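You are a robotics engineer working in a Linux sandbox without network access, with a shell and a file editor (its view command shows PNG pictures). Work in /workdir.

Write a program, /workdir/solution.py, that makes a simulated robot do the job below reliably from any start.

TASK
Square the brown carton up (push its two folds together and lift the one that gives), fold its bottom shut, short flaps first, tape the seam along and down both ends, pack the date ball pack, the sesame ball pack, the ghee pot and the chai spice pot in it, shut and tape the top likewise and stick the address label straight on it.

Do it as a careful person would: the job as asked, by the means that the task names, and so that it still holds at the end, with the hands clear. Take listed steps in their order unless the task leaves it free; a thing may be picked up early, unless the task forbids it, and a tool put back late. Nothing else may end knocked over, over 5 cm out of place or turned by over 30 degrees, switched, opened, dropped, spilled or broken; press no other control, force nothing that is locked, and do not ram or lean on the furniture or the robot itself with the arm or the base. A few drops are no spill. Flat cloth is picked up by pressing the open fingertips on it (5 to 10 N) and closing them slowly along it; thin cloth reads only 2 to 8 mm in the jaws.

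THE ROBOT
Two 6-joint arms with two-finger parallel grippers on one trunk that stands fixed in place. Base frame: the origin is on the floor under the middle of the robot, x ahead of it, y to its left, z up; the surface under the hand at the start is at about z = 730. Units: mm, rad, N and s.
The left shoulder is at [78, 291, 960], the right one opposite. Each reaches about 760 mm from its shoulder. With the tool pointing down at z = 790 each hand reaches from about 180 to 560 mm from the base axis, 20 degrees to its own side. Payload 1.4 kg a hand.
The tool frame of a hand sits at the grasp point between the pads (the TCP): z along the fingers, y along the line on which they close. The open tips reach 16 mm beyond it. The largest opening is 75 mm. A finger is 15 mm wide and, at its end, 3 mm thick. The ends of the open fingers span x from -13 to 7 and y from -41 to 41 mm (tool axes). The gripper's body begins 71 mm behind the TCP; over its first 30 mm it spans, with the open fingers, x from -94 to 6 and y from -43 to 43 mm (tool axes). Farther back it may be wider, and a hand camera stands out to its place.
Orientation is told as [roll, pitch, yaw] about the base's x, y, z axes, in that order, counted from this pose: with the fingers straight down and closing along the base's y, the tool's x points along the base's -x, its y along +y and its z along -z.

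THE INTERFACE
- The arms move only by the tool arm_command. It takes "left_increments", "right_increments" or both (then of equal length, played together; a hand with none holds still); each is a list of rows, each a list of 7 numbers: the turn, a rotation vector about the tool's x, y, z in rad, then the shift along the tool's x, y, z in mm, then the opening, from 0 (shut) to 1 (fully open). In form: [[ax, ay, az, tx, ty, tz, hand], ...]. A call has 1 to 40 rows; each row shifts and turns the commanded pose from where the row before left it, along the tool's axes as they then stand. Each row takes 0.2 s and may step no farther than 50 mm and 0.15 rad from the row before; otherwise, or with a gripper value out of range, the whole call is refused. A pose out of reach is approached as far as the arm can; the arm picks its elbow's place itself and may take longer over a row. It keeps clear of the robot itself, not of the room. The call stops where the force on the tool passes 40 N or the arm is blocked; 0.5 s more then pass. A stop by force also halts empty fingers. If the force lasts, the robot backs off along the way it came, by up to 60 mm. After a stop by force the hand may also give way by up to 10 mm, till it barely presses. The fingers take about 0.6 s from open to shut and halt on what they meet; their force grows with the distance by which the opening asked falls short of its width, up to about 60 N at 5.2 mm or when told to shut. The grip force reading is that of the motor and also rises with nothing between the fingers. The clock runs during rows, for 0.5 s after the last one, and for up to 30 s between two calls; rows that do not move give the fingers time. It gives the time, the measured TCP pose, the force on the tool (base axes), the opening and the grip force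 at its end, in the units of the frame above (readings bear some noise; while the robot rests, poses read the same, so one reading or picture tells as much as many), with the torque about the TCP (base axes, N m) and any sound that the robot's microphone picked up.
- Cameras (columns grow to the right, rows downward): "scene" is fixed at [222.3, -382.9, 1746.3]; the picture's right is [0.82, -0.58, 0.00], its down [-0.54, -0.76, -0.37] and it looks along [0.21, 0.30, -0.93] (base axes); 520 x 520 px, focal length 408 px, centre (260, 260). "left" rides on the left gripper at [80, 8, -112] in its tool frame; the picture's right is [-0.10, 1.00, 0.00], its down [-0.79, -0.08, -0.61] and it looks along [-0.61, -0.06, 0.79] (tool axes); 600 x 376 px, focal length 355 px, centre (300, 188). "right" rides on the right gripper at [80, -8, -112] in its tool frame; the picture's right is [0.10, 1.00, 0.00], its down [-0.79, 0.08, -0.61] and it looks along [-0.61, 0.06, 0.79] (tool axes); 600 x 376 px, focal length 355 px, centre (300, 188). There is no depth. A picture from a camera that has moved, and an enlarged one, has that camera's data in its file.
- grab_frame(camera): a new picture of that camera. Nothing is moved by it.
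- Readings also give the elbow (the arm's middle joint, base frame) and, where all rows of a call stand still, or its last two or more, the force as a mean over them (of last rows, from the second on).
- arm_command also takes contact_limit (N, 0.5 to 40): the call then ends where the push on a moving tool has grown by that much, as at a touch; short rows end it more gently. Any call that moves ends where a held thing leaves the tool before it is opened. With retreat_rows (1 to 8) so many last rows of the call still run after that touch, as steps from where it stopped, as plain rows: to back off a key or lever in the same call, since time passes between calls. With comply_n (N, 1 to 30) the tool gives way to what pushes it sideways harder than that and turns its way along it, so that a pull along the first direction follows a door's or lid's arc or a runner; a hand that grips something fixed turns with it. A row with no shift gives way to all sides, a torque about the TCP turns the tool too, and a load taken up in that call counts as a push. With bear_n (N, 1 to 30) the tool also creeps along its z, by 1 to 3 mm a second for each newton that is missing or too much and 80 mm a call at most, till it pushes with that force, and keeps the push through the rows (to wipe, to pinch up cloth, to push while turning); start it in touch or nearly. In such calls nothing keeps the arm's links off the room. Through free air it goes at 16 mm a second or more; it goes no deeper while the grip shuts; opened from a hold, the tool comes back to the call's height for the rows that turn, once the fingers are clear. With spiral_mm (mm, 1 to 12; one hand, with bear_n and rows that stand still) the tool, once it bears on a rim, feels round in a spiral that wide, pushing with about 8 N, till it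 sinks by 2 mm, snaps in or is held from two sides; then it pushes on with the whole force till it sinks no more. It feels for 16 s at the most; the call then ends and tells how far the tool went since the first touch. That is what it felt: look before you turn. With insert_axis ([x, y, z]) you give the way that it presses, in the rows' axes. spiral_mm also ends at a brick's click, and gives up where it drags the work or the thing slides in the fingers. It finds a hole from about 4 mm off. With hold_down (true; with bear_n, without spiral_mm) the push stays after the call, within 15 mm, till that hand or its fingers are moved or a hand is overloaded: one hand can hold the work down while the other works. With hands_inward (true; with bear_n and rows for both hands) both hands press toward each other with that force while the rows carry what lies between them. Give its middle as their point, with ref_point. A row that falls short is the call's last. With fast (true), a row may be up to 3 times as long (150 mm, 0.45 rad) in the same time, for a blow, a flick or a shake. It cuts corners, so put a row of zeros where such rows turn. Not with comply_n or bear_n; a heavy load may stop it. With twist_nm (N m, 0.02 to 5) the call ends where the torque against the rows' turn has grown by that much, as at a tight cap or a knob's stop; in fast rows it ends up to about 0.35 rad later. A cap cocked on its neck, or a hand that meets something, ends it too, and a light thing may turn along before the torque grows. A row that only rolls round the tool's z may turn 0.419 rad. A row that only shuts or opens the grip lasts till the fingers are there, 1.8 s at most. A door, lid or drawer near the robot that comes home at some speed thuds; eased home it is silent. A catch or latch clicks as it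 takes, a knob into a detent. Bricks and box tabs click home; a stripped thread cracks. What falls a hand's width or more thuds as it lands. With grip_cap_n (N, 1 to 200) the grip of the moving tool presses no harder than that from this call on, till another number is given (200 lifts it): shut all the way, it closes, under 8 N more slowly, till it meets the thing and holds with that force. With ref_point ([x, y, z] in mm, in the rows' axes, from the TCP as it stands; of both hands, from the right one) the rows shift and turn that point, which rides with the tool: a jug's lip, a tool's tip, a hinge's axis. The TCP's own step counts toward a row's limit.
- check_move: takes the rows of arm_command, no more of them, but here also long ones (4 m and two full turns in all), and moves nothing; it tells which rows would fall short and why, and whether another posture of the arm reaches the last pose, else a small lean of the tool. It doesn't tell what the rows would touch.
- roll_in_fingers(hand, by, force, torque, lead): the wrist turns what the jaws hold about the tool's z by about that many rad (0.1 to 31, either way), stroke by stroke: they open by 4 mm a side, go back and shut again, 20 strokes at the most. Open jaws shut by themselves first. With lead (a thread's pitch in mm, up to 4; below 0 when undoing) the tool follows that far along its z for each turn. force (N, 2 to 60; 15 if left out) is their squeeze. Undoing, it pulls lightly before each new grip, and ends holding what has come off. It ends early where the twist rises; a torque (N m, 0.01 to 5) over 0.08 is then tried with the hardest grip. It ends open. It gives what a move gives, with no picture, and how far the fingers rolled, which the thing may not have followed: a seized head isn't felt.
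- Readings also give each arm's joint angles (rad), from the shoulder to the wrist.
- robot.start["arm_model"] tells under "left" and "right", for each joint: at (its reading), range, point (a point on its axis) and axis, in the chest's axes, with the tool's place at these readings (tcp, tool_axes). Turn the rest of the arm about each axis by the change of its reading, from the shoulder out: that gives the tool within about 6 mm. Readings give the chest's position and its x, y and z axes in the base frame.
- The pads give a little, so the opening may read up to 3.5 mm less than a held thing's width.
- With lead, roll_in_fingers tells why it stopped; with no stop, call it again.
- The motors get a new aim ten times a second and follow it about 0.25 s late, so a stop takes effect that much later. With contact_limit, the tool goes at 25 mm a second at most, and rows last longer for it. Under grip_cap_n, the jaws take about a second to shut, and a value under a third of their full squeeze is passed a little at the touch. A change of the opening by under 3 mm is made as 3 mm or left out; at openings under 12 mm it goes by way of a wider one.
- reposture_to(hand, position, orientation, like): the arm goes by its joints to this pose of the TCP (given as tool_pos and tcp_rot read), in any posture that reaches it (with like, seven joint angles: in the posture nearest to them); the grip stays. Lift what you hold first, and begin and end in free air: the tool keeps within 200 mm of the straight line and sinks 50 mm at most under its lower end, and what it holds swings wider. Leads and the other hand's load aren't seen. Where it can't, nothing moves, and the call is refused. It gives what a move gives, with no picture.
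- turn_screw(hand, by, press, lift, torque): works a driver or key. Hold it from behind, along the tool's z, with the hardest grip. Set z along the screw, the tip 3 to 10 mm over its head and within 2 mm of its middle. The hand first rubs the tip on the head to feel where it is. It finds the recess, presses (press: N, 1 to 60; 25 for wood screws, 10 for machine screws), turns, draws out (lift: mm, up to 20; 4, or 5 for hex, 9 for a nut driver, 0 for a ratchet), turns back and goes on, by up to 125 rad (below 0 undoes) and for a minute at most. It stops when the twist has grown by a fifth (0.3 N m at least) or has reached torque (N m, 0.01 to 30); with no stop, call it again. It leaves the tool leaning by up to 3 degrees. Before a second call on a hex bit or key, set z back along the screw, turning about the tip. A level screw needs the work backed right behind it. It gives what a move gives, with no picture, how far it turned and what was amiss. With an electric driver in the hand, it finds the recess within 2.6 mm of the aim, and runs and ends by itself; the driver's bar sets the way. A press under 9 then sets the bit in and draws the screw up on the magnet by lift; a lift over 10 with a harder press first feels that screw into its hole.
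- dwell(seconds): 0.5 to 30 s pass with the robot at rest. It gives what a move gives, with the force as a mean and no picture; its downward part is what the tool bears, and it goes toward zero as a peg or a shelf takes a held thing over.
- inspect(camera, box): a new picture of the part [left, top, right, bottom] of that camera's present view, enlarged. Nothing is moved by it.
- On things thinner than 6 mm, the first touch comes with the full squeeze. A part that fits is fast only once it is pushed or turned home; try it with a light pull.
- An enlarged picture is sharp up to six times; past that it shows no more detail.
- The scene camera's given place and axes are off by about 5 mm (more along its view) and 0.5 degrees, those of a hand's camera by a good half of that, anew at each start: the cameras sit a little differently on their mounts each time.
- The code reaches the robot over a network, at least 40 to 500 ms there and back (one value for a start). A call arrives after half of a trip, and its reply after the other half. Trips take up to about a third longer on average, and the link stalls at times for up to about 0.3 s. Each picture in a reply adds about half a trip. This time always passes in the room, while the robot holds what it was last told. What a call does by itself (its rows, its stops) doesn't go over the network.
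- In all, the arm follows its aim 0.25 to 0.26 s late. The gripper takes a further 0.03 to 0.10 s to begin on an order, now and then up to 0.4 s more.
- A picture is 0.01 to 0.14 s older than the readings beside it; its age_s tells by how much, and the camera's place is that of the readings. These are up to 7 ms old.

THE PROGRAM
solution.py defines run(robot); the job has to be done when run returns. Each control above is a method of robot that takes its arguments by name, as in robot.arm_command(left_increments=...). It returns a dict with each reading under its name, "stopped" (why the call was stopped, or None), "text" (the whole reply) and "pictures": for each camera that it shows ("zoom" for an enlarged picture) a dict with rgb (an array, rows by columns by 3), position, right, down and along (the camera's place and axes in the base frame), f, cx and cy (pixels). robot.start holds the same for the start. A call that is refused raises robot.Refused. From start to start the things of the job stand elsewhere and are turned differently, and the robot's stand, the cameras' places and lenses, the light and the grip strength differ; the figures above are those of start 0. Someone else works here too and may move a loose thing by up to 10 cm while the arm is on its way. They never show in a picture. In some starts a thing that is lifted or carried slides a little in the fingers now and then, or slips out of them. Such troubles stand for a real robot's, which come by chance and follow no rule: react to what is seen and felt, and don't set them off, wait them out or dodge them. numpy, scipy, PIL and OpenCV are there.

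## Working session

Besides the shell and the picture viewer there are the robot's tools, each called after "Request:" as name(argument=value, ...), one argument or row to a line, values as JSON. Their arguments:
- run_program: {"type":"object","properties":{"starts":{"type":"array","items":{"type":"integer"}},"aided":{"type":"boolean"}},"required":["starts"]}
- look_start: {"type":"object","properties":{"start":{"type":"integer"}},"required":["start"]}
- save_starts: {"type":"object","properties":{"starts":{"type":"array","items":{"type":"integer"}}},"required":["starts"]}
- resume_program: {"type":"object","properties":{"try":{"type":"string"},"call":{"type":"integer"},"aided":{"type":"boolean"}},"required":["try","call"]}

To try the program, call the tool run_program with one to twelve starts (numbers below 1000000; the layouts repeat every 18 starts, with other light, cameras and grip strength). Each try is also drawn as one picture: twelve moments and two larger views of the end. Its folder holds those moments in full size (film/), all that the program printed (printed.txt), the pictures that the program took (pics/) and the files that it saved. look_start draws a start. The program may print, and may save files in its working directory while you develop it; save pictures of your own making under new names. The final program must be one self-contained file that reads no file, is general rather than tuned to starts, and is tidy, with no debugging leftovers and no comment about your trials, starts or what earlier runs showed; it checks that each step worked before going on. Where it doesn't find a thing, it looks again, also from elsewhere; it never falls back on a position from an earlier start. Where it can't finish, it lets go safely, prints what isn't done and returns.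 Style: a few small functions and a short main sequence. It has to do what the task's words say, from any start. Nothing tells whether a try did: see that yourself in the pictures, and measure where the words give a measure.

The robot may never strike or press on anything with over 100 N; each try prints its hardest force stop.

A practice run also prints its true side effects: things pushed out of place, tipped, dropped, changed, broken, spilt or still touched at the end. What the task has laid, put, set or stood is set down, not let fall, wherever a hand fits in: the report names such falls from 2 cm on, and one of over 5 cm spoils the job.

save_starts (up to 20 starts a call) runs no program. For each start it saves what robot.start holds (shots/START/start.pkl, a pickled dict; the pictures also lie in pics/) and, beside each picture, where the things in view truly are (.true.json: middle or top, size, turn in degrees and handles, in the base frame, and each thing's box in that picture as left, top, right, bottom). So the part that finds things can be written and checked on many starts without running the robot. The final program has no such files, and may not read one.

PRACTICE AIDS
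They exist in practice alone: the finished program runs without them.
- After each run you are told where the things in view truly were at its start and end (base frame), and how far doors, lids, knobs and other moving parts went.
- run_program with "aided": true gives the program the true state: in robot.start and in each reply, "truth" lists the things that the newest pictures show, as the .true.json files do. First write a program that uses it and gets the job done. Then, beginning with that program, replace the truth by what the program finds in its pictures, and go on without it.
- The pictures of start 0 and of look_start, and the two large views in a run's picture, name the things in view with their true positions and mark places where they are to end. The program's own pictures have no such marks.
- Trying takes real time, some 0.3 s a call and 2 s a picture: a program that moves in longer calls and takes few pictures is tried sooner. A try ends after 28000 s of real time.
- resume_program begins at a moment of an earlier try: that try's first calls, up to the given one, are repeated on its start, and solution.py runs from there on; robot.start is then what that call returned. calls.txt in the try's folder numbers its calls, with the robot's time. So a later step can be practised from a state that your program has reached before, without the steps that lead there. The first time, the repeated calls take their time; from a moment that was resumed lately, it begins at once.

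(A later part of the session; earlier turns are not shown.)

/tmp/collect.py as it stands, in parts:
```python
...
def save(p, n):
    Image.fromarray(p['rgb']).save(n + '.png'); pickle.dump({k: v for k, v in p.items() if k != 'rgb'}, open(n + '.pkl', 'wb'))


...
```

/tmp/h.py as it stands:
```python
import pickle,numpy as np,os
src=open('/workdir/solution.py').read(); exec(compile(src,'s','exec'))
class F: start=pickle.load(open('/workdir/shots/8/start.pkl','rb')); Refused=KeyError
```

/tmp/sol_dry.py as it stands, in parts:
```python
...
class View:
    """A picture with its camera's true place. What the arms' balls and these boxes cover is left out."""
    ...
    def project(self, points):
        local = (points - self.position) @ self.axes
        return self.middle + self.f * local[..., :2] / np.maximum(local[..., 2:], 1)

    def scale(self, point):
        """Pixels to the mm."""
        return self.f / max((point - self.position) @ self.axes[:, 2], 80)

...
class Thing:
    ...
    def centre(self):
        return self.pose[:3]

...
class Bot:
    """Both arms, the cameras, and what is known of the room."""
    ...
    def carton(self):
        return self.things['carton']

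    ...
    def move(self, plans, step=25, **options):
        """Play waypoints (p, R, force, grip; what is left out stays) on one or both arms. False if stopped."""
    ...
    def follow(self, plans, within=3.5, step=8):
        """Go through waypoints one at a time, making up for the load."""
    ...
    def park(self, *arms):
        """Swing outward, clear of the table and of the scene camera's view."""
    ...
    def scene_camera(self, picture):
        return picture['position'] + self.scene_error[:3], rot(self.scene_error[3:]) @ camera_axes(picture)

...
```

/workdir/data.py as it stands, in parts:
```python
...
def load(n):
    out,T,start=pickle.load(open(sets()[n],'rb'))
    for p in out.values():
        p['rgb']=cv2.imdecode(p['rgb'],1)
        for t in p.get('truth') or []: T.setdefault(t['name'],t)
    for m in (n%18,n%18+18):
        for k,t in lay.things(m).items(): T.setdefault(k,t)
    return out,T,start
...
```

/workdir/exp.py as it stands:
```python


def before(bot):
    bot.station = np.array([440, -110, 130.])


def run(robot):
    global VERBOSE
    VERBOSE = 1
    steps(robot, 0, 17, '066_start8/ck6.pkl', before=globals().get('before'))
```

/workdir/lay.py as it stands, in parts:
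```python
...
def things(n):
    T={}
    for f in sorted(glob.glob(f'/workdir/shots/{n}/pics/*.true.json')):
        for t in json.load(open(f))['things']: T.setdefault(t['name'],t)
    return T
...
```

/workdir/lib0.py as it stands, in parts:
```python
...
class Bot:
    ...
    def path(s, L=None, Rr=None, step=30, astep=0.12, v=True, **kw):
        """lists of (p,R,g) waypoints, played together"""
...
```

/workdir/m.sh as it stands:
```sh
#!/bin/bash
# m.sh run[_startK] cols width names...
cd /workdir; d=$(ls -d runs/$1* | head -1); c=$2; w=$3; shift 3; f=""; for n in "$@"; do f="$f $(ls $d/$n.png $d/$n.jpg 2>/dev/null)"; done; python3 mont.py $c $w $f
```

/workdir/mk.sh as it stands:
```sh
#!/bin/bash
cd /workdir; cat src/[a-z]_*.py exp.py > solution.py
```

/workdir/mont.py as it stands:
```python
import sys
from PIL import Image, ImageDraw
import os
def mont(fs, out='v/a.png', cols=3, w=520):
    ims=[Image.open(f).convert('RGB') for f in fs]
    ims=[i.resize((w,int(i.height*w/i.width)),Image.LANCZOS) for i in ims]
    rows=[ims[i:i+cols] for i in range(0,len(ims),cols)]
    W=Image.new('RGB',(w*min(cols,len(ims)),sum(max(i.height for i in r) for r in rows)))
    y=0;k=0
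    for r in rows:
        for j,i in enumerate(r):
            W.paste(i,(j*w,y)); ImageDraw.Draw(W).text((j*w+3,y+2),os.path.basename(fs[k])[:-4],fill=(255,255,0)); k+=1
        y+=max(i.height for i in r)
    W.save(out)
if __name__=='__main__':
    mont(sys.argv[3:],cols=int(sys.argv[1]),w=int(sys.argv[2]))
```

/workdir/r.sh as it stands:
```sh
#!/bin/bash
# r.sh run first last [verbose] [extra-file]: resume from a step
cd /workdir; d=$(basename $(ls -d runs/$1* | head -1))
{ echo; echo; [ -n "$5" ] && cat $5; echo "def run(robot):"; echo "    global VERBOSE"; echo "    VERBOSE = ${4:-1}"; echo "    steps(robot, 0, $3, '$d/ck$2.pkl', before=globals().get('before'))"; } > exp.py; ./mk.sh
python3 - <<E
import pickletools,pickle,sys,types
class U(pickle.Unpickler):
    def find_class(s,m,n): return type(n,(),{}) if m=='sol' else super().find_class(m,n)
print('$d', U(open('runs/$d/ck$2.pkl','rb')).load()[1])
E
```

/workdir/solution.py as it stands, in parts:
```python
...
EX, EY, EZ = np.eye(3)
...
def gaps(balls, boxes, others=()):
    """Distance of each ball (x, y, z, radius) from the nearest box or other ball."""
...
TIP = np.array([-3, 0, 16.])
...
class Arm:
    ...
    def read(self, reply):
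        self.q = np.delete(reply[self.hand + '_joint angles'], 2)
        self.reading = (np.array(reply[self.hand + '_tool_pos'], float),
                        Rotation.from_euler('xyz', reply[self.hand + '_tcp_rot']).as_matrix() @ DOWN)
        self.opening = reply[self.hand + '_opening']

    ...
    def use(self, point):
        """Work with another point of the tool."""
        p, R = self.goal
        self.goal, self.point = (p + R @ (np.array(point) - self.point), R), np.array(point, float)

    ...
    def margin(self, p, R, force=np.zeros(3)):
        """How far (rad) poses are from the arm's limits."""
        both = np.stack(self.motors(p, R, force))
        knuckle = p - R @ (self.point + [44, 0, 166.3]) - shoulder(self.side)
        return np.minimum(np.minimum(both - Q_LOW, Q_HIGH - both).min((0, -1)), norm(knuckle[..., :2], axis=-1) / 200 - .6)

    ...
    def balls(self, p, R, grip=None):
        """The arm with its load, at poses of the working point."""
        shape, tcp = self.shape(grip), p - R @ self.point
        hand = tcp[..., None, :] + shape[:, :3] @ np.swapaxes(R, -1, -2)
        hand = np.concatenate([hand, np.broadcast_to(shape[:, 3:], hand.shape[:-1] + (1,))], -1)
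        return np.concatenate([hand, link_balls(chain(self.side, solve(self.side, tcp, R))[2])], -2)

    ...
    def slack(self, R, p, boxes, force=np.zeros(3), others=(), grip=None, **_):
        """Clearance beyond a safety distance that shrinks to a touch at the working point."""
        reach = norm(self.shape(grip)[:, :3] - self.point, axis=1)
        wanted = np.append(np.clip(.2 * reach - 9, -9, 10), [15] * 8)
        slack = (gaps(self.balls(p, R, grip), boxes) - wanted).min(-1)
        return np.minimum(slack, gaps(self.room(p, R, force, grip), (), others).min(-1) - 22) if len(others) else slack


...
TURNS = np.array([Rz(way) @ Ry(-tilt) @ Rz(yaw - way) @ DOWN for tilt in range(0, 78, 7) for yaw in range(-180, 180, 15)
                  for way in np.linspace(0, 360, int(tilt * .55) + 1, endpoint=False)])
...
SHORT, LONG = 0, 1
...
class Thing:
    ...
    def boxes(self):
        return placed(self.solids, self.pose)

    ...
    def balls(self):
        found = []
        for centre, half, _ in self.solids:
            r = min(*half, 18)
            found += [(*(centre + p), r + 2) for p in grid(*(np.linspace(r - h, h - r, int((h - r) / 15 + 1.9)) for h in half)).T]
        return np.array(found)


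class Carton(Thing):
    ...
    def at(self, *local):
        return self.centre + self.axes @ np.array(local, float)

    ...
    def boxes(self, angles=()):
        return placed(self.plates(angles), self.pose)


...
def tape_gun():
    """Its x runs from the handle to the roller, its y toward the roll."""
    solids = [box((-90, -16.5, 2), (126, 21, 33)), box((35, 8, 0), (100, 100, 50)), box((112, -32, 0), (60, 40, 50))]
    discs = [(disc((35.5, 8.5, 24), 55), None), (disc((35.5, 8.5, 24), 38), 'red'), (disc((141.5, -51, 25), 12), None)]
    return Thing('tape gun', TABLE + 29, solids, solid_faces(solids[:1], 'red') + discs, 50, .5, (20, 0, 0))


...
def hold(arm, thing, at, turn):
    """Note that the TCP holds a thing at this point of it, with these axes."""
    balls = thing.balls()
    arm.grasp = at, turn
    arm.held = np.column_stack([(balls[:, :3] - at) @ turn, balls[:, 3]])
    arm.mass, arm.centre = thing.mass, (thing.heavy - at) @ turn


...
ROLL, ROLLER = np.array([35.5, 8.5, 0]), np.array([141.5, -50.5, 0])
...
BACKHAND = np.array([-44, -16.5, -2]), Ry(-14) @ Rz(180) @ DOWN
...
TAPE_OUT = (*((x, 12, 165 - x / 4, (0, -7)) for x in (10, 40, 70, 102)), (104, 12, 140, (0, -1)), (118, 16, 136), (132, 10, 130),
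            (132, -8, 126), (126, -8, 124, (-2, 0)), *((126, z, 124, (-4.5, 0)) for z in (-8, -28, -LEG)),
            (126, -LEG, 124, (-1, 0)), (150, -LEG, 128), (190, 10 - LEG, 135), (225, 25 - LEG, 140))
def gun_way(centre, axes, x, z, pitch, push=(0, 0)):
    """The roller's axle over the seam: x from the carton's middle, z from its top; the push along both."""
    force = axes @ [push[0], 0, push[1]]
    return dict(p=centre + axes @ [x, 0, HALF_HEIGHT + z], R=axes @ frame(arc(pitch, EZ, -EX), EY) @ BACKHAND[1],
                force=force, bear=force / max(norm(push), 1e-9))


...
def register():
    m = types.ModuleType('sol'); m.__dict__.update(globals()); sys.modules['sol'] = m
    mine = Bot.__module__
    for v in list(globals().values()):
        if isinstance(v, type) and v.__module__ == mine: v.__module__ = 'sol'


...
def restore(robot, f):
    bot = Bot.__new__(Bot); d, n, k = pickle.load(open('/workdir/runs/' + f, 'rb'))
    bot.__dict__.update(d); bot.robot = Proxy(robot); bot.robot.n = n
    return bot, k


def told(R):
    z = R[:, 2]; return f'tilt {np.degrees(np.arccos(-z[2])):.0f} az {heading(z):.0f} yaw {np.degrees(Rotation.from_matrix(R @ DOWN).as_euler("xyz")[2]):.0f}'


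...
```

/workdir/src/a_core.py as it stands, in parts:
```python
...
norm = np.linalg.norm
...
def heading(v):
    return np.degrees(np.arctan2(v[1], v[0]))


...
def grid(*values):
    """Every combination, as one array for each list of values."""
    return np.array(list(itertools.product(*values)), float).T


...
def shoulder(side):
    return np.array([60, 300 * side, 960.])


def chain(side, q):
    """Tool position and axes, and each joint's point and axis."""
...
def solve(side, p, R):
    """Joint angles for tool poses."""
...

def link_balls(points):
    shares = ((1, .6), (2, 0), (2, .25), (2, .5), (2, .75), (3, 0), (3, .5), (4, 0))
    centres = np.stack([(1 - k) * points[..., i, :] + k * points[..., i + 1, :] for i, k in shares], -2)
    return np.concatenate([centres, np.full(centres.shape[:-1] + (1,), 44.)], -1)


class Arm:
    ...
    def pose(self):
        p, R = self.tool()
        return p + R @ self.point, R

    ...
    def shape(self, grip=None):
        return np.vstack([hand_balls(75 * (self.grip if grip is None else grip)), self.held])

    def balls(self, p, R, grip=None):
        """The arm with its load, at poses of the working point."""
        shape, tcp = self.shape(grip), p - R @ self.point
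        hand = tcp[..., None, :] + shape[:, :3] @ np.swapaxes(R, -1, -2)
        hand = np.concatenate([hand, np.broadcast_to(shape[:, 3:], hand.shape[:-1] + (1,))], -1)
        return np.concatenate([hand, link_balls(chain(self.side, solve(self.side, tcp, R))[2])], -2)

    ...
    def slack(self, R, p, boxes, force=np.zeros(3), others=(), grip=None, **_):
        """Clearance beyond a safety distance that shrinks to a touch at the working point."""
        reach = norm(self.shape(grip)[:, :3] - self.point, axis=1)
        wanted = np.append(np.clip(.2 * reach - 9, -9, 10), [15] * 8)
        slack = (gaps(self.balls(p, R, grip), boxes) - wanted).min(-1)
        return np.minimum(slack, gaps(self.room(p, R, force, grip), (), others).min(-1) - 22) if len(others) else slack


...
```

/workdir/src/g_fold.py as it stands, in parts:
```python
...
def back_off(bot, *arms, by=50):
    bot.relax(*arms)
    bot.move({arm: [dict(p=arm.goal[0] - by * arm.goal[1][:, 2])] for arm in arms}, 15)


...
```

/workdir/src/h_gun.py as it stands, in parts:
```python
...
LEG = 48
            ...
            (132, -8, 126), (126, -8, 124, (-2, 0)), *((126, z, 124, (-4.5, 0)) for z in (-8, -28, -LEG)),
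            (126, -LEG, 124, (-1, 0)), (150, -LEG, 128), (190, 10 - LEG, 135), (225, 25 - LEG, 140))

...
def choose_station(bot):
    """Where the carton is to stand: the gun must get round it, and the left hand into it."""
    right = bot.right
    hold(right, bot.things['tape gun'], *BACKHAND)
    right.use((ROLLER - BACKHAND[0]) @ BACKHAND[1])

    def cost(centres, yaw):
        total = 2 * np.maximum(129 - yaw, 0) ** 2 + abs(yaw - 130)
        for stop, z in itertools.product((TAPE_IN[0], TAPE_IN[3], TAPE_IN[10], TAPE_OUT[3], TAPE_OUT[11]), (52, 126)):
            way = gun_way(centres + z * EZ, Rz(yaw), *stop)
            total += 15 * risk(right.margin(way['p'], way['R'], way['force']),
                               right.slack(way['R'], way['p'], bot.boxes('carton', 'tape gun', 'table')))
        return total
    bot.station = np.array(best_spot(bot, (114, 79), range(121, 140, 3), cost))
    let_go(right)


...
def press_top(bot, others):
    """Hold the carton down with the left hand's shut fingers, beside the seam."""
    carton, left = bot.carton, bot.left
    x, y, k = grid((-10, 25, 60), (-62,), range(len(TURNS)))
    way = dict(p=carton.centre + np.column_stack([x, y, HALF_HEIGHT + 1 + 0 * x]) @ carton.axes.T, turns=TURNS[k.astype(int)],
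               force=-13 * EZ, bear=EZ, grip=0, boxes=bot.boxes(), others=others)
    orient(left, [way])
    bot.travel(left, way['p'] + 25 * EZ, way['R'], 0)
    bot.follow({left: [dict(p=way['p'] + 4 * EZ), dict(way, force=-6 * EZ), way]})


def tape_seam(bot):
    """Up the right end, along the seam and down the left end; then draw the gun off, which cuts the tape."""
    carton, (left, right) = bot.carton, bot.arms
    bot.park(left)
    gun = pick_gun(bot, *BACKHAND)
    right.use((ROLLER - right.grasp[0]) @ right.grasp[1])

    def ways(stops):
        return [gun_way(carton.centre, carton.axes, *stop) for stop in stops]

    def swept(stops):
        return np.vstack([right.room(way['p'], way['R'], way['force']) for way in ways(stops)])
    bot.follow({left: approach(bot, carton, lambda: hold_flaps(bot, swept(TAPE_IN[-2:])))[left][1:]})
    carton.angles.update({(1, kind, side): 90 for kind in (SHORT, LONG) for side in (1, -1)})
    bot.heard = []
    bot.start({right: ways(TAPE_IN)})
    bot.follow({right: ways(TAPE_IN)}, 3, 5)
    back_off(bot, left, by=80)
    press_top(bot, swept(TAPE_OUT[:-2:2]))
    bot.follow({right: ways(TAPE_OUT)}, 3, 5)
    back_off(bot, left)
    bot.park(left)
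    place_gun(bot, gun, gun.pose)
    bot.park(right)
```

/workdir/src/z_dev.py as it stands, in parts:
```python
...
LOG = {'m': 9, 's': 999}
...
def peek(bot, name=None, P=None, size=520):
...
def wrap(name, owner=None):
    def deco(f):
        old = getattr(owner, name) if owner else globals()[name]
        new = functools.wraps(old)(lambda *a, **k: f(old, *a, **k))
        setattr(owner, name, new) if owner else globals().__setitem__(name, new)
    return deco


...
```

```bash
cd /workdir && cat > lib.py <<'E'
import os, glob, pickle, sys
os.environ['OMP_NUM_THREADS'] = '1'
src = ''.join(open(f).read() for f in sorted(glob.glob('/workdir/src/[a-z]_*.py')))
exec(compile(src, '/workdir/solution.py', 'exec'), globals())
DRY = True; register()
class _R:
    start = {}; Refused = KeyError
def ck(run, k):
    d = os.path.basename(sorted(glob.glob(f'/workdir/runs/{run}*'))[0]); return restore(_R(), f'{d}/ck{k}.pkl')[0]
E
cat > t.py <<'E'
from lib import *
bot = ck('072', 14); left, right = bot.arms; c = bot.carton; gun = bot.things.pop('tape gun')
hold(right, gun, *BACKHAND); right.use((ROLLER - BACKHAND[0]) @ BACKHAND[1]); left.use(TIP); right.grip = .3
c.angles.update({(1, kind, side): 90 for kind in (SHORT, LONG) for side in (1, -1)})
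for z in (856, 782):
  for x, y, yaw in [(434,-106,128),(434,-106,135),(434,-106,121),(400,-110,130),(470,-110,130),(430,-150,130),(430,-150,138),(430,-150,122),(430,-200,128),(430,-200,121),(470,-200,128),(400,-250,123)]:
    c.pose = np.array([x, y, z, yaw]); W = [gun_way(c.centre, c.axes, *s) for s in TAPE_OUT[:-3]]
    mr = min(right.margin(w['p'], w['R'], w['force']) for w in W)
    sw = np.vstack([right.balls(w['p'], w['R']) for w in W[::2] + W[-1:]])
    best = []
    for lx in (-60, -10, 25, 60, 95):
        p = c.at(lx, -62, 55); m = left.margin(np.tile(p, (len(TURNS), 1)), TURNS, -13 * EZ); T = TURNS[m > .12]
        if not len(T): best.append('-'); continue
        B = left.balls(np.tile(p, (len(T), 1)), T, 0); G = gaps(B, (), sw); ok = left.slack(T, np.tile(p, (len(T), 1)), c.boxes(), grip=0) > -2
        g = np.minimum(G[:, :-8].min(1) + 30, G[:, -8:].min(1)) - 999 * ~ok; i = g.argmax()
        best.append(f'{G[i, :-8].min():.0f}/{G[i, -8:].min():.0f} {told(T[i])[5:].replace(" az ", ",").replace(" yaw ", ",")}')
    print(z, x, y, yaw, f'{mr:.2f}', ' | '.join(best))
E
python3 t.py
```

```text
856 434 -106 128 0.26 51/24 77,-100,-8 | 38/38 70,-111,44 | 43/40 63,-113,25 | 39/33 63,-113,-12 | 34/41 77,-92,6
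856 434 -106 135 0.34 57/53 77,-100,-8 | 38/63 63,-113,84 | 46/65 70,-111,-13 | 38/64 70,-92,31 | 39/72 70,-102,68
856 434 -106 121 0.18 32/-12 77,-100,-8 | 39/-7 70,-111,86 | 43/3 63,-113,52 | 39/13 70,-111,-19 | 39/14 70,-102,68
856 400 -110 130 0.19 58/49 70,-111,44 | 38/47 63,-113,8 | 13/42 77,-84,5 | 38/50 70,-92,31 | 36/57 77,-92,2
856 470 -110 130 0.38 34/18 77,-92,-2 | 38/25 70,-102,16 | 44/32 70,-111,117 | 39/54 70,-111,16 | 38/50 70,-111,-13
856 430 -150 130 0.29 57/53 77,-100,0 | 38/66 70,-111,44 | 44/69 70,-111,-7 | 40/70 70,-120,98 | 40/70 70,-120,98
856 430 -150 138 0.26 60/90 77,-100,-25 | 42/90 77,-100,-19 | 47/96 77,-100,-11 | 43/98 77,-100,-19 | 41/95 70,-120,-49
856 430 -150 122 0.20 43/18 77,-100,0 | 41/12 77,-109,-37 | 44/32 70,-111,2 | 38/24 70,-102,34 | 33/33 70,-102,-2
856 430 -200 128 0.29 29/59 77,-92,2 | 38/75 77,-109,6 | 44/66 70,-111,16 | 40/86 70,-120,98 | 41/72 77,-109,-52
856 430 -200 121 0.22 16/24 77,-92,6 | 35/22 70,-102,5 | 45/49 77,-109,-14 | 38/45 70,-111,-13 | 39/55 70,-120,60
856 470 -200 128 0.33 39/26 77,-92,-138 | 24/49 70,-92,4 | 44/57 70,-102,5 | 39/65 70,-111,44 | 39/72 63,-113,25
856 400 -250 123 0.16 36/47 77,-109,170 | 35/66 70,-102,-2 | 43/72 63,-113,52 | 41/71 77,-109,-25 | 40/73 77,-109,-52
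782 434 -106 128 0.25 33/10 77,-84,-110 | 35/30 77,-100,-172 | 41/39 56,-93,66 | 22/46 63,-93,-1 | 39/55 56,-105,100
782 434 -106 135 0.34 26/41 70,-92,-170 | 35/55 77,-92,-159 | 35/65 70,-102,-175 | 41/72 77,-92,-22 | 40/77 70,-102,-46
782 434 -106 121 0.17 37/-13 77,-84,-49 | 41/-0 70,-92,-31 | 43/9 70,-102,-71 | 42/16 70,-102,-33 | 23/27 63,-103,-137
782 400 -110 130 0.18 19/26 70,-92,-162 | 33/41 70,-92,-126 | 43/51 70,-92,-86 | 31/61 70,-102,-164 | 38/68 77,-100,-120
782 470 -110 130 0.38 38/15 77,-92,6 | 38/26 77,-100,-4 | 44/36 70,-111,86 | 30/43 63,-93,24 | 39/53 63,-103,104
782 430 -150 130 0.28 57/48 77,-100,0 | 38/52 77,-100,8 | 39/60 63,-93,39 | 42/69 77,-100,-19 | 40/73 70,-111,-63
782 430 -150 138 0.15 58/89 77,-100,-4 | 42/89 77,-100,-19 | 47/96 77,-100,-11 | 43/105 77,-100,-19 | 41/92 70,-120,-49
782 430 -150 122 0.20 14/-3 77,-92,2 | -13/7 70,-83,5 | 14/20 63,-93,24 | 18/30 77,-92,6 | 37/43 70,-102,5
782 430 -200 128 0.20 33/50 77,-92,6 | 38/58 77,-100,-4 | 44/67 70,-111,2 | 42/72 77,-100,-19 | 41/77 77,-109,-52
782 430 -200 121 0.21 -13/-4 77,-84,8 | -14/16 77,-84,8 | 45/31 77,-109,-14 | 38/42 70,-102,16 | 39/51 70,-111,44
782 470 -200 128 0.23 28/20 77,-100,176 | 33/42 77,-92,6 | 34/52 70,-92,18 | 38/63 70,-102,34 | 39/70 70,-111,86
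782 400 -250 123 0.10 36/37 77,-109,170 | 38/57 77,-100,-4 | 45/65 77,-109,-10 | 42/74 77,-109,-30 | 41/70 70,-120,-61
```

```bash
cd /workdir && cat > t.py <<'E'
from lib import *
tiles = []
for N in (8, 3):
    class R: start = pickle.load(open(f'shots/{N}/start.pkl', 'rb'))
    bot = Bot(R); v = View(bot.scene, *bot.scene_camera(bot.scene)); im = cv2.resize(np.ascontiguousarray(v.picture['rgb']), None, fx=1.5, fy=1.5, interpolation=cv2.INTER_CUBIC)
    im = np.uint8(255 * (im / 255.) ** .6)
    for a in bot.arms:
        for b in a.balls(*a.pose())[-8:]:
            u = v.project(b[:3]) * 1.5; cv2.circle(im, tuple(np.int32(u)), int(1.5 * b[3] * v.scale(b[:3])), (0, 255, 0), 1)
    tiles.append(im)
Image.fromarray(np.hstack(tiles)).save('v/a.png')
E
python3 t.py
```

```text
(no output)
```

View /workdir/v/a.png

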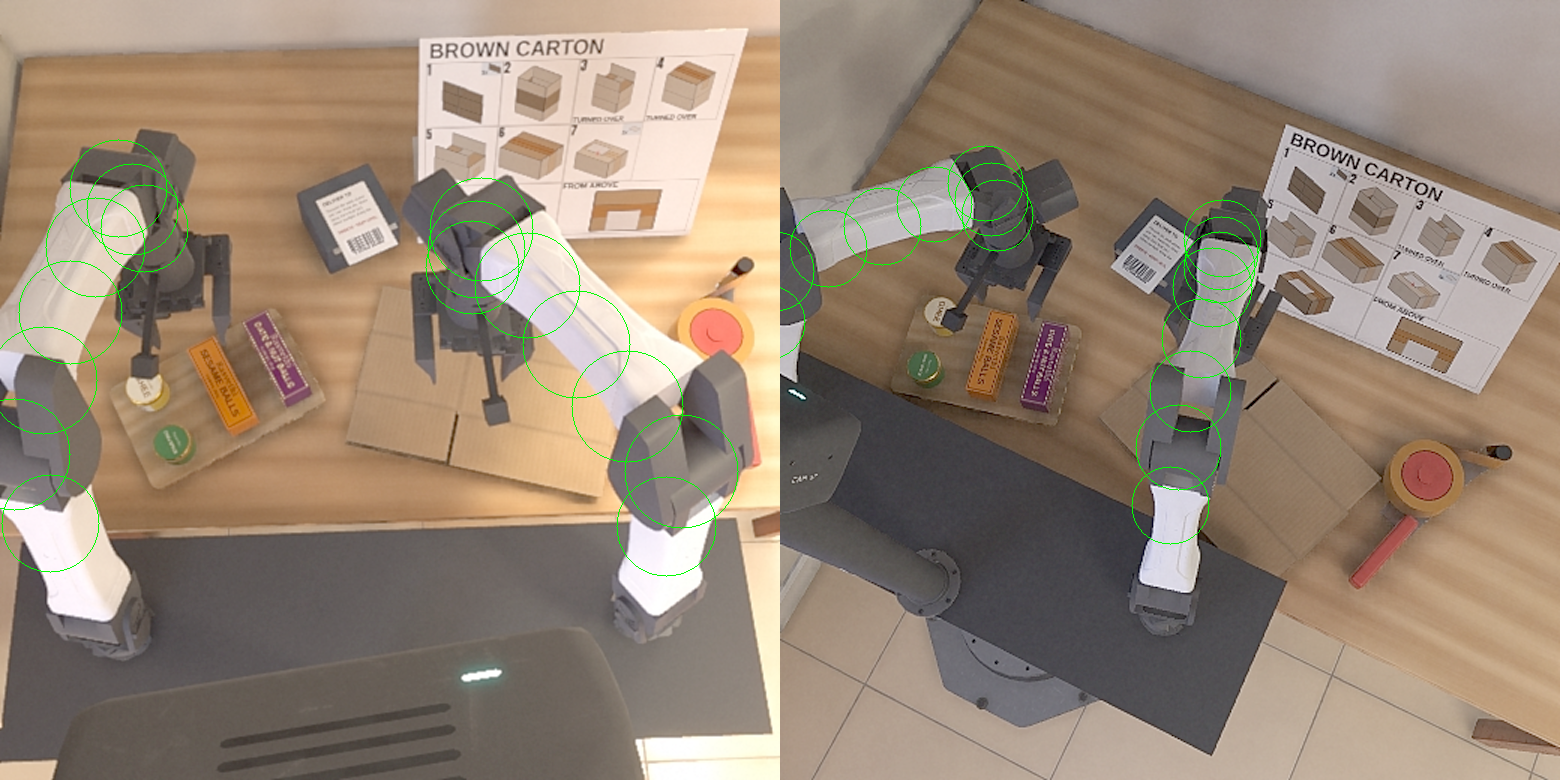

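```bash
cd /workdir && python3 - <<'E'
import re
def sub(f, a, b, n=1):
    s = open(f).read(); assert a in s, (f, a); open(f, 'w').write(s.replace(a, b) if n == 0 else s.replace(a, b, n))
sub('src/a_core.py', '''def link_balls(points):
    shares = ((1, .6), (2, 0), (2, .25), (2, .5), (2, .75), (3, 0), (3, .5), (4, 0))
    centres = np.stack([(1 - k) * points[..., i, :] + k * points[..., i + 1, :] for i, k in shares], -2)
    return np.concatenate([centres, np.full(centres.shape[:-1] + (1,), 44.)], -1)
''', '''def link_balls(side, q):
    _, _, points, axes = chain(side, q)
    shares = ((1, .25), (1, .6), (2, 0), (2, .25), (2, .5), (2, .75), (3, 0), (3, .5), (4, 0))
    motor = points[..., 4, :] + 30 * side * axes[..., 4, :]
    centres = np.stack([(1 - k) * points[..., i, :] + k * points[..., i + 1, :] for i, k in shares] + [motor], -2)
    return np.concatenate([centres, np.full(centres.shape[:-1] + (1,), 44.)], -1)
''')
sub('src/a_core.py', 'link_balls(chain(self.side, solve(self.side, tcp, R))[2])', 'link_balls(self.side, solve(self.side, tcp, R))')
sub('src/a_core.py', '[15] * 8', '[15] * 10')
sub('src/h_gun.py', '''(126, -LEG, 124, (-1, 0)), (150, -LEG, 128), (190, 10 - LEG, 135), (225, 25 - LEG, 140))''', '''(126, -LEG, 124, (-1, 0)), (140, -LEG, 124))
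TAPE_OFF = (165, 5 - LEG, 128), (195, 20 - LEG, 132), (220, 45 - LEG, 136)''')
sub('src/h_gun.py', '''    press_top(bot, swept(TAPE_OUT[:-2:2]))
    bot.follow({right: ways(TAPE_OUT)}, 3, 5)
    back_off(bot, left)
    bot.park(left)
''', '''    press_top(bot, swept(TAPE_OUT[1::2]))
    bot.follow({right: ways(TAPE_OUT)}, 3, 5)
    back_off(bot, left)
    bot.park(left)
    bot.follow({right: ways(TAPE_OFF)}, 5)
''')
sub('src/h_gun.py', '''    x, y, k = grid((-10, 25, 60), (-62,), range(len(TURNS)))
''', '''    x, y, k = grid((25, 60), (-62,), range(len(TURNS)))
    others = others + np.outer(others[:, 2] > carton.centre[2] + 200, [0, 0, 0, 35])
''')
sub('src/h_gun.py', '''        total = 2 * np.maximum(129 - yaw, 0) ** 2 + abs(yaw - 130)
''', '''        total = 2 * np.maximum(heading((shoulder(1) - centres).T) + 3 - yaw, 0) ** 2 + abs(yaw - 130)
''')
sub('src/h_gun.py', 'range(121, 140, 3)', 'range(120, 143, 2)')
E
cat > /tmp/x.py <<'E'
def before(bot):
    bot.station = np.array([430, -125, 134.])
E
./r.sh 072 13 33 1 /tmp/x.py
```

```text
072_start8 390
```

Request:
resume_program(
  try="072_start8",
  call=390,
  aided=true,
)

```text
start 8: the program ran to its end; ended at 1144 s after 191 calls; force stops 0; side effects: post dates is still touched; picture: runs/073_start8/film.png
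truly, at the start (base frame, mm): brown carton middle [397.0, -88.0, 732.0], turned -104.0 degrees; date ball pack middle [422.0, 142.0, 761.0], turned -153.0 degrees; brown carton inside top [354.0, -77.0, 808.0], turned -104.0 degrees; sesame ball pack middle [383.0, 217.0, 761.0], turned -153.0 degrees; ghee pot middle [380.0, 322.0, 763.0], turned -153.0 degrees; chai spice pot middle [300.0, 281.0, 761.0], turned -153.0 degrees; address label middle [612.0, 22.0, 805.0], turned -66.0 degrees; order board middle [376.0, 231.0, 736.0], turned -153.0 degrees; brown carton front bottom flap middle [311.0, -66.0, 732.0], turned to 0.0 degrees (shut 90.0, open 0.0); brown carton left bottom flap middle [323.0, -33.0, 738.0], turned to 0.0 degrees (shut 90.0, open 0.0); brown carton left wall middle [405.0, -54.0, 738.0], turned to 2.0 degrees (shut 90.0, open 0.0); brown carton back bottom flap middle [273.0, -211.0, 741.0], turned to 0.0 degrees (shut 90.0, open 0.0); brown carton back wall middle [360.0, -233.0, 741.0], turned to 178.0 degrees (shut 90.0, open 0.0); brown carton left top flap middle [488.0, -75.0, 738.0], turned to 0.0 degrees (shut 90.0, open 0.0); brown carton front top flap middle [483.0, -110.0, 732.0], turned to 0.0 degrees (shut 90.0, open 0.0); brown carton back top flap middle [446.0, -255.0, 741.0], turned to 0.0 degrees (shut 90.0, open 0.0)
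truly, at the end (base frame, mm): brown carton middle [506.0, -59.0, 782.0], turned -47.0 degrees; date ball pack middle [422.0, 142.0, 761.0], turned -152.0 degrees; brown carton inside top [449.0, -111.0, 738.0], turned -47.0 degrees; sesame ball pack middle [364.0, 251.0, 761.0], turned -152.0 degrees; chai spice pot middle [300.0, 281.0, 761.0], turned -153.0 degrees; address label middle [612.0, 22.0, 805.0], turned -66.0 degrees; order board middle [376.0, 231.0, 736.0], turned -153.0 degrees; brown carton left wall middle [374.0, -30.0, 782.0], turned to 88.7 degrees (shut 90.0, open 0.0); label feeder middle [636.0, 32.0, 767.0], turned -66.0 degrees; brown carton left bottom flap middle [401.0, -58.0, 736.0], turned to 89.8 degrees (shut 90.0, open 0.0); brown carton left top flap middle [375.0, -31.0, 867.0], turned to 0.8 degrees (shut 90.0, open 0.0); brown carton front top flap middle [506.0, -59.0, 871.0], turned to 0.1 degrees (shut 90.0, open 0.0); brown carton front bottom flap middle [477.0, -85.0, 732.0], turned to 90.1 degrees (shut 90.0, open 0.0); brown carton back bottom flap middle [423.0, -140.0, 732.0], turned to 90.1 degrees (shut 90.0, open 0.0); brown carton right bottom flap middle [499.0, -167.0, 736.0], turned to 90.3 degrees (shut 90.0, open 0.0); brown carton back wall middle [395.0, -166.0, 782.0], turned to 91.3 degrees (shut 90.0, open 0.0)
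truly, parts that move: brown carton front bottom flap turns from 90 (shut) to 0 (open) degrees: 0 at the start, -5.4 to 90.7 on the way, 90.1 at the end; brown carton left bottom flap turns from 90 (shut) to 0 (open) degrees: 0 at the start, 0 to 104.2 on the way, 89.8 at the end; brown carton left wall turns from 90 (shut) to 0 (open) degrees: 2 at the start, 2 to 88.8 on the way, 88.7 at the end; brown carton back bottom flap turns from 90 (shut) to 0 (open) degrees: 0 at the start, -4.4 to 90.3 on the way, 90.1 at the end; brown carton back wall turns from 90 (shut) to 0 (open) degrees: 178 at the start, 91.2 to 178 on the way, 91.3 at the end; brown carton left top flap turns from 90 (shut) to 0 (open) degrees: 0 at the start, 0 to 1.1 on the way, 0.8 at the end; brown carton front top flap turns from 90 (shut) to 0 (open) degrees: 0 at the start, 0 to 2.1 on the way, 0.1 at the end; brown carton back top flap turns from 90 (shut) to 0 (open) degrees: 0 at the start, -0.6 to 2.5 on the way, 1.2 at the end
  see 397 carton sure 1.6 [ 452 -124  856  137] moved [0 0 0 0]
  T 397  c[ 456 -120  856] d[-1 -6  0] r[0 0 0] w87.4 up[89 94 53 ?] dn[1 -0 ? ?]
  see 409 carton sure 2.3 [ 428 -128  856  129] moved [ 2 -1  0 -2]
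  see 416 carton sure 2.1 [ 428 -128  856  129] moved [0 0 0 0]
  T 416  c[ 437 -126  856] d[-4 -8  0] r[ 0  0 -1] w88.7 up[88 93 52 47] dn[1 -0 ? ?]
  see 428 carton sure 2.1 [ 434 -124  856  135] moved [ 2 -2  0 -2]
#13 straighten @390 t866 cpu 16 m 0.25 s 11 g 29 
  see 433 tape g sure 2.1 [ 358 -507  759   24] moved [ 2  1  0 -1]
  see 443 carton sure 1.8 [ 434 -124  856  135] moved [0 0 0 0]
  T 443  c[ 442 -122  856] d[-4 -8  0] r[ 0  0 -1] w88.8 up[88 93 52 47] dn[1 ? ? ?]
  !! 488 heard: rip, rip
  !! 496 heard: rip, rip
  !! 500 heard: rip, rip
  !! 529 heard: snap
#14 tape @428 t1059 cpu 9 m 0.25 s 5 g 22  rips 19 snaps 1
  see 541 carton sure 2.0 [ 437 -124  856  137] moved [3 0 0 2]
#15 look @540 t1059 cpu 1 m 9.00 s 999 g 999 
  see 548 carton sure 1.8 [ 437 -123  856  136] moved [ 0  2  0 -1]
  T 548  c[ 444 -123  856] d[-5 -5  0] r[ 0  0 -1] w88.7 up[90 93 ? 90] dn[1 -0 ? ?]
  see 569 carton sure 2.6 [ 442 -114  782  133] moved [12 10  0 -1]
#16 turn over @541 t1128 cpu 12 m 0.25 s 6 g 28 
#17 straighten @570 t1128 cpu 0 m 9.00 s 999 g 999 
  see 575 date b sure 2.4 [412 139 761  27] moved [-2 -2  0  0] true-seen [10  3  0] -0
  FAILED the date ball pack is not in the fingers ['pack:1519']
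    580  l [446.1 158.4 769.7] e [-2.2  0.7 -1.9] [ 0.6  0.4 -0.2] F [-1.6 -0.4  2.6] o 47.2
    580  r [ -32.1 -529.5  971.4] e [-0.4 -2.4  1.4] [-0.1 -0.2 -0. ] F [-0.2  0.1 -1.1] o 0.0
#18 date ball pack @570 t1143 cpu 2 m 0.33 s 24 g 43 
  T 581 s18 c[ 450 -112  783] d[-4 -8  1] r[-1  0  0] w88.7 up[1 ? ? 0] dn[90 90 90 90]
```

```bash
cd /workdir && cat > ed.py <<'E'
def sub(f, a, b, n=1):
    f = 'src/' + [x for x in __import__('os').listdir('src') if x.startswith(f + '_')][0]
    s = open(f).read(); assert a in s, (f, a); open(f, 'w').write(s.replace(a, b) if n == 0 else s.replace(a, b, n))
E
python3 - <<'E'
from ed import sub
sub('d', '''    def settle(self''', '''    def jaws(self, arm, opening, force=200):
        """Open or shut, and wait till the fingers stand still."""
        for _ in range(6):
            before = arm.opening
            self.move({arm: [dict(grip=opening / 75), {}]}, grip_cap_n=force)
            if abs(arm.opening - before) < .6:
                break

    def settle(self''')
sub('i', "bot.move({left: [dict(grip=0), {}, {}]}, grip_cap_n=18)", "bot.jaws(left, 0, 18)")
sub('i', "bot.move({left: [dict(grip=(width + 12) / 75), {}, {}]}, grip_cap_n=200)", "bot.jaws(left, width + 12)")
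E
cat > /tmp/x.py <<'E'
@wrap('let_go')
def _(old, arm):
    old(arm)
    if arm.grip == 0 and arm.hand == 'left' and arm.goal[0][2] < 860 and not DRY and norm(arm.goal[0] - LOG['n']().carton.centre) < 130: peek(LOG['n'](), f"put{LOG['n']().robot.n}")
E
./r.sh 073 18 33 1 /tmp/x.py
```

```text
073_start8 570
```

Request:
resume_program(
  try="073_start8",
  call=570,
  aided=true,
)

```text
start 8: the program ran to its end; ended at 1354 s after 175 calls; force stops 0; side effects: none; picture: runs/074_start8/film.png
truly, at the start (base frame, mm): brown carton middle [397.0, -88.0, 732.0], turned -104.0 degrees; date ball pack middle [422.0, 142.0, 761.0], turned -153.0 degrees; brown carton inside top [354.0, -77.0, 808.0], turned -104.0 degrees; sesame ball pack middle [383.0, 217.0, 761.0], turned -153.0 degrees; ghee pot middle [380.0, 322.0, 763.0], turned -153.0 degrees; chai spice pot middle [300.0, 281.0, 761.0], turned -153.0 degrees; address label middle [612.0, 22.0, 805.0], turned -66.0 degrees; order board middle [376.0, 231.0, 736.0], turned -153.0 degrees; brown carton front bottom flap middle [311.0, -66.0, 732.0], turned to 0.0 degrees (shut 90.0, open 0.0); brown carton left bottom flap middle [323.0, -33.0, 738.0], turned to 0.0 degrees (shut 90.0, open 0.0); brown carton left wall middle [405.0, -54.0, 738.0], turned to 2.0 degrees (shut 90.0, open 0.0); brown carton back bottom flap middle [273.0, -211.0, 741.0], turned to 0.0 degrees (shut 90.0, open 0.0); brown carton back wall middle [360.0, -233.0, 741.0], turned to 178.0 degrees (shut 90.0, open 0.0); brown carton left top flap middle [488.0, -75.0, 738.0], turned to 0.0 degrees (shut 90.0, open 0.0); brown carton front top flap middle [483.0, -110.0, 732.0], turned to 0.0 degrees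 (shut 90.0, open 0.0); brown carton back top flap middle [446.0, -255.0, 741.0], turned to 0.0 degrees (shut 90.0, open 0.0)
truly, at the end (base frame, mm): brown carton middle [496.0, -54.0, 782.0], turned -48.0 degrees; date ball pack middle [399.0, -111.0, 756.0], turned 134.0 degrees; sesame ball pack middle [452.0, -61.0, 756.0], turned 133.0 degrees; ghee pot middle [413.0, -122.0, 796.0], turned -100.0 degrees; chai spice pot middle [300.0, 281.0, 761.0], turned -153.0 degrees; address label middle [612.0, 22.0, 805.0], turned -66.0 degrees; order board middle [376.0, 231.0, 736.0], turned -153.0 degrees; brown carton left top flap middle [365.0, -25.0, 867.0], turned to 0.8 degrees (shut 90.0, open 0.0)
truly, parts that move: brown carton front bottom flap turns from 90 (shut) to 0 (open) degrees: 0 at the start, 0 to 90.4 on the way, 90 at the end; brown carton left bottom flap turns from 90 (shut) to 0 (open) degrees: 0 at the start, 0 to 90.1 on the way, 89.7 at the end; brown carton left wall turns from 90 (shut) to 0 (open) degrees: 2 at the start, 2 to 88.8 on the way, 88.7 at the end; brown carton back bottom flap turns from 90 (shut) to 0 (open) degrees: 0 at the start, 0 to 90.3 on the way, 90 at the end; brown carton back wall turns from 90 (shut) to 0 (open) degrees: 178 at the start, 91.3 to 178 on the way, 91.3 at the end; brown carton left top flap turns from 90 (shut) to 0 (open) degrees: 0 at the start, 0 to 1 on the way, 0.8 at the end; brown carton front top flap turns from 90 (shut) to 0 (open) degrees: 0 at the start, 0 to 2.1 on the way, 0.1 at the end; brown carton back top flap turns from 90 (shut) to 0 (open) degrees: 0 at the start, 0 to 2 on the way, 1.1 at the end
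2  0] r[ 0  0 -1] w88.7 up[1 -0 1 0] dn[? 90 90 ?]
       date  [-24  31 -26] y0 t0
  see 608 sesame sure 1.9 [354 249 761  28] moved [-20  33   0   0] true-seen [10  2  0] 0
  see 613 sesame sure 2.0 [355 252 761  28] moved [0 2 0 0] true-seen [ 9 -1  0] -0
  T 633 put632 c[ 447 -116  783] d[-5 -2  1] r[ 0  0 -1] w88.7 up[? -0 1 0] dn[90 90 90 90]
       date  [-24  31 -26] y0 t0
       sesam [-18 -35 -18] y1 t14
#19 sesame ball pack @603 t1227 cpu 5 m 0.17 s -11l[391 271 772] g 27 <<<
  T 643 s19 c[ 448 -116  782] d[-5 -4  0] r[ 0  0 -1] w88.7 up[1 -0 1 0] dn[? 90 ? 90]
       date  [-24  33 -26] y0 t0
       sesam [-18 -39 -26] y0 t0
#20 pull @643 t1266 cpu 0 m 0.20 s -5l[ 489 -164  758] g 32 
  T 678 s20 c[ 440 -107  782] d[ 7 -4  0] r[ 0  0 -1] w88.7 up[1 -1 1 0] dn[? 90 90 90]
       date  [ 25  33 -26] y1 t0
       sesam [ 26 -40 -26] y0 t0
  see 683 ghee p sure 3.8 [379 336 763   0] moved [ 8 16  0  0] true-seen [9 1 0] 23
  see 688 ghee p sure 3.7 [378 336 763   0] moved [-1  0  0  0] true-seen [10  1  0] 23
  T 706 put705 c[ 440 -107  782] d[ 7 -4  0] r[ 0  0 -1] w88.7 up[1 ? 1 0] dn[90 90 90 90]
       date  [ 25  33 -26] y1 t0
       sesam [ 26 -40 -26] y0 t0
       ghee  [ 8 31 17] y36 t9
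#21 ghee pot @678 t1315 cpu 4 m 0.14 s 6 g 34 
  T 716 s21 c[ 440 -107  782] d[ 7 -4  0] r[ 0  0 -1] w88.7 up[1 -1 1 0] dn[90 ? 90 90]
       date  [ 25  33 -26] y1 t0
       sesam [ 26 -40 -26] y0 t0
       ghee  [ 7 30 14] y37 t0
  see 721 chai s sure 0.8 [290 279 761   0] moved [ 0 -2  0  0] true-seen [10  2  0] 27 NOT FOUND
  see 723 chai s sure 2.7 [291 280 761   0] moved [0 0 0 0] true-seen [9 1 0] 27
  see 728 chai s sure 0.9 [290 278 761   0] moved [-1 -2  0  0] true-seen [10  3  0] 27 NOT FOUND
  see 730 chai s sure 2.7 [291 280 761   0] moved [0 0 0 0] true-seen [9 1 0] 27
  see 735 chai s sure 0.9 [290 279 761   0] moved [ 0 -2  0  0] true-seen [10  2  0] 27 NOT FOUND
  see 737 chai s sure 2.5 [291 280 761   0] moved [0 0 0 0] true-seen [9 1 0] 27
  see 742 chai s sure 0.9 [290 278 761   0] moved [-1 -2  0  0] true-seen [10  3  0] 27 NOT FOUND
  see 744 chai s sure 2.7 [290 280 761   0] moved [0 0 0 0] true-seen [10  1  0] 27
  FAILED the chai spice pot does not stay in its place ['pack:1523', 'approach:860']
    744  l [283.5 401.8 966.4] e [ 1.5 -1.7 -3.6] [-0.3  0.2 -0.2] F [-0.3  0.   2.6] o 70.2
    744  r [ -32.2 -528.4  972. ] e [-0.4 -1.2  2. ] [-0.  -0.2  0.1] F [-0.1 -0.  -1.4] o 0.0
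#22 chai spice pot @716 t1353 cpu 9 m 0.24 s 999 g 27
```

```bash
cd /workdir && ./m.sh 074 2 780 fit721 fit688 fit613 s21
```

```text
(no output)
```

View /workdir/v/a.png

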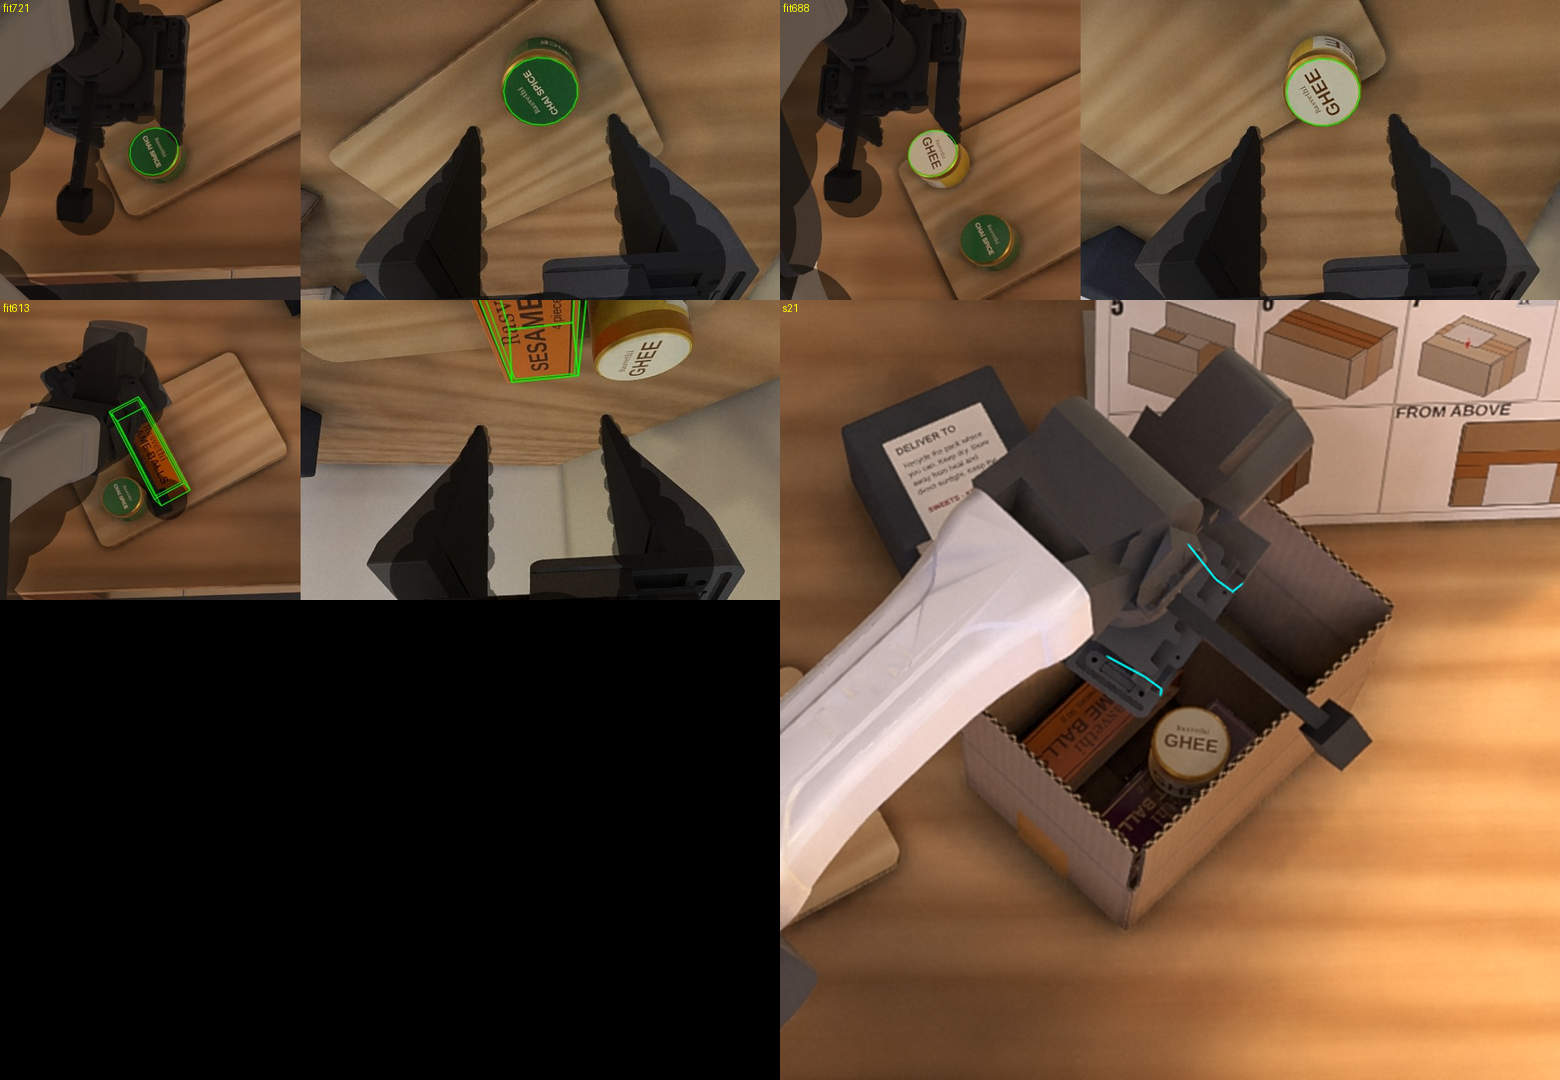

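```bash
cd /workdir && ls runs/074*/pics | tail -22 | tr '\n' ' '; cat tools1.py | head -40; cat data.py; ls runs/*/data.pkl | wc -l; ls runs/*/data.pkl
```

```text
786_zoom.json 786_zoom.png 790_zoom.json 790_zoom.png 791_left.json 791_left.png 793_zoom.json 793_zoom.png 797_zoom.json 797_zoom.png 798_left.json 798_left.png 800_zoom.json 800_zoom.png 804_zoom.json 804_zoom.png 805_left.json 805_left.png 807_zoom.json 807_zoom.png 808_zoom.json 808_zoom.png import sys; sys.path.insert(0,'/workdir')
exec(open('/tmp/h.py').read())
from data import *
def mkbot(start):
    class R: pass
    R.start=start; return Bot(R)
def mkview(bot,p,cam='scene',corr=np.zeros(6)):
    balls=[]
    for a in bot.arms:
        a.q=p['q'][a.hand]; a.grip=0 if cam!='scene' else 1; a.goal=a.pose(); balls.append(a.balls(*a.goal))
    if cam=='scene': return View(p,p['position']+corr[:3],rot(corr[3:])@camera_axes(p),np.vstack(balls))
    a=getattr(bot,cam); return View(p,*a.camera(*a.tool()),np.vstack(balls))
def draw(view,thing,im=None,col=(0,255,255)):
    im=view.picture['rgb'].copy() if im is None else im
    P,W,L=samples(thing.faces,5); P=P[L==0]@thing.axes.T+thing.centre; P=P[visible(P,view.position,thing.boxes())]
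    for u,v in np.rint(view.project(P)).astype(int):
        if 0<=u<im.shape[1] and 0<=v<im.shape[0]: im[v,u]=col
    return im
def alls():
    return [(pack_thing('date ball pack','purple'),(450,150,0),(300,350),90,'goods'),(pack_thing('sesame ball pack','orange'),(450,150,0),(300,350),90,'goods'),
     (pot_thing('ghee pot','cream',42,.07),(450,250,0),(300,300),0,'goods'),(pot_thing('chai spice pot','green',38,.04),(450,250,0),(300,300),0,'goods'),
     (gun_thing(),(400,-530,0),(200,200),50,'gun'),(label_thing(),(650,0,0),(220,200),50,'label'),(leaflet_thing(),(630,-330,0),(200,200),12,'leaf'),(flat_thing(),(420,-250,0),(180,200),40,'carton')]
def truepose(T,t):
    k={'tape gun':'red tape gun','label':'address label','leaflet':'carton leaflet','flat carton':'brown carton','board':'order board'}.get(t.name,t.name); x=T[k]; c=np.array(x['centre']); y=x['yaw']
    if t.name in('label','leaflet','flat carton'): y+=90
    if t.name=='leaflet': c=c-96.5*Rz(y)[:,0]
    if t.name=='flat carton': c=c-75*Rz(y)[:,1]
    return np.array([*c[:2],t.centre[2],y])
def err(T,t):
    e=t.pose-truepose(T,t); e[3]=0 if 'pot' in t.name else (e[3]+90)%180-90; return e[[0,1,3]]
import pickle, glob, cv2, numpy as np, os, sys, time
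sys.path.insert(0,'/workdir'); import lay
def sets():
    d={}
    for f in sorted(glob.glob('/workdir/runs/*/data.pkl')): d[int(f.split('start')[1].split('/')[0])]=f
    return d
def load(n):
    out,T,start=pickle.load(open(sets()[n],'rb'))
    for p in out.values():
        p['rgb']=cv2.imdecode(p['rgb'],1)
        for t in p.get('truth') or []: T.setdefault(t['name'],t)
    for m in (n%18,n%18+18):
        for k,t in lay.things(m).items(): T.setdefault(k,t)
    return out,T,start
def sheet(ims,cols,w,name='a'):
    h=max(int(i.shape[0]*w/i.shape[1]) for i in ims); tiles=[]
    for i in ims:
        i=i if i.ndim==3 else np.dstack([i]*3); r=cv2.resize(np.uint8(np.clip(i,0,255)),(w,int(i.shape[0]*w/i.shape[1])),interpolation=cv2.INTER_AREA); t=np.zeros((h,w,3),np.uint8); t[:len(r)]=r; tiles.append(t)
    tiles+=[tiles[0]*0]*(-len(tiles)%cols)
    cv2.imwrite(f'/workdir/v/{name}.png',np.vstack([np.hstack(tiles[i:i+cols]) for i in range(0,len(tiles),cols)])[...,::-1])
5
runs/061_start23/data.pkl
runs/062_start19/data.pkl
runs/062_start2/data.pkl
runs/062_start3/data.pkl
runs/062_start8/data.pkl
```

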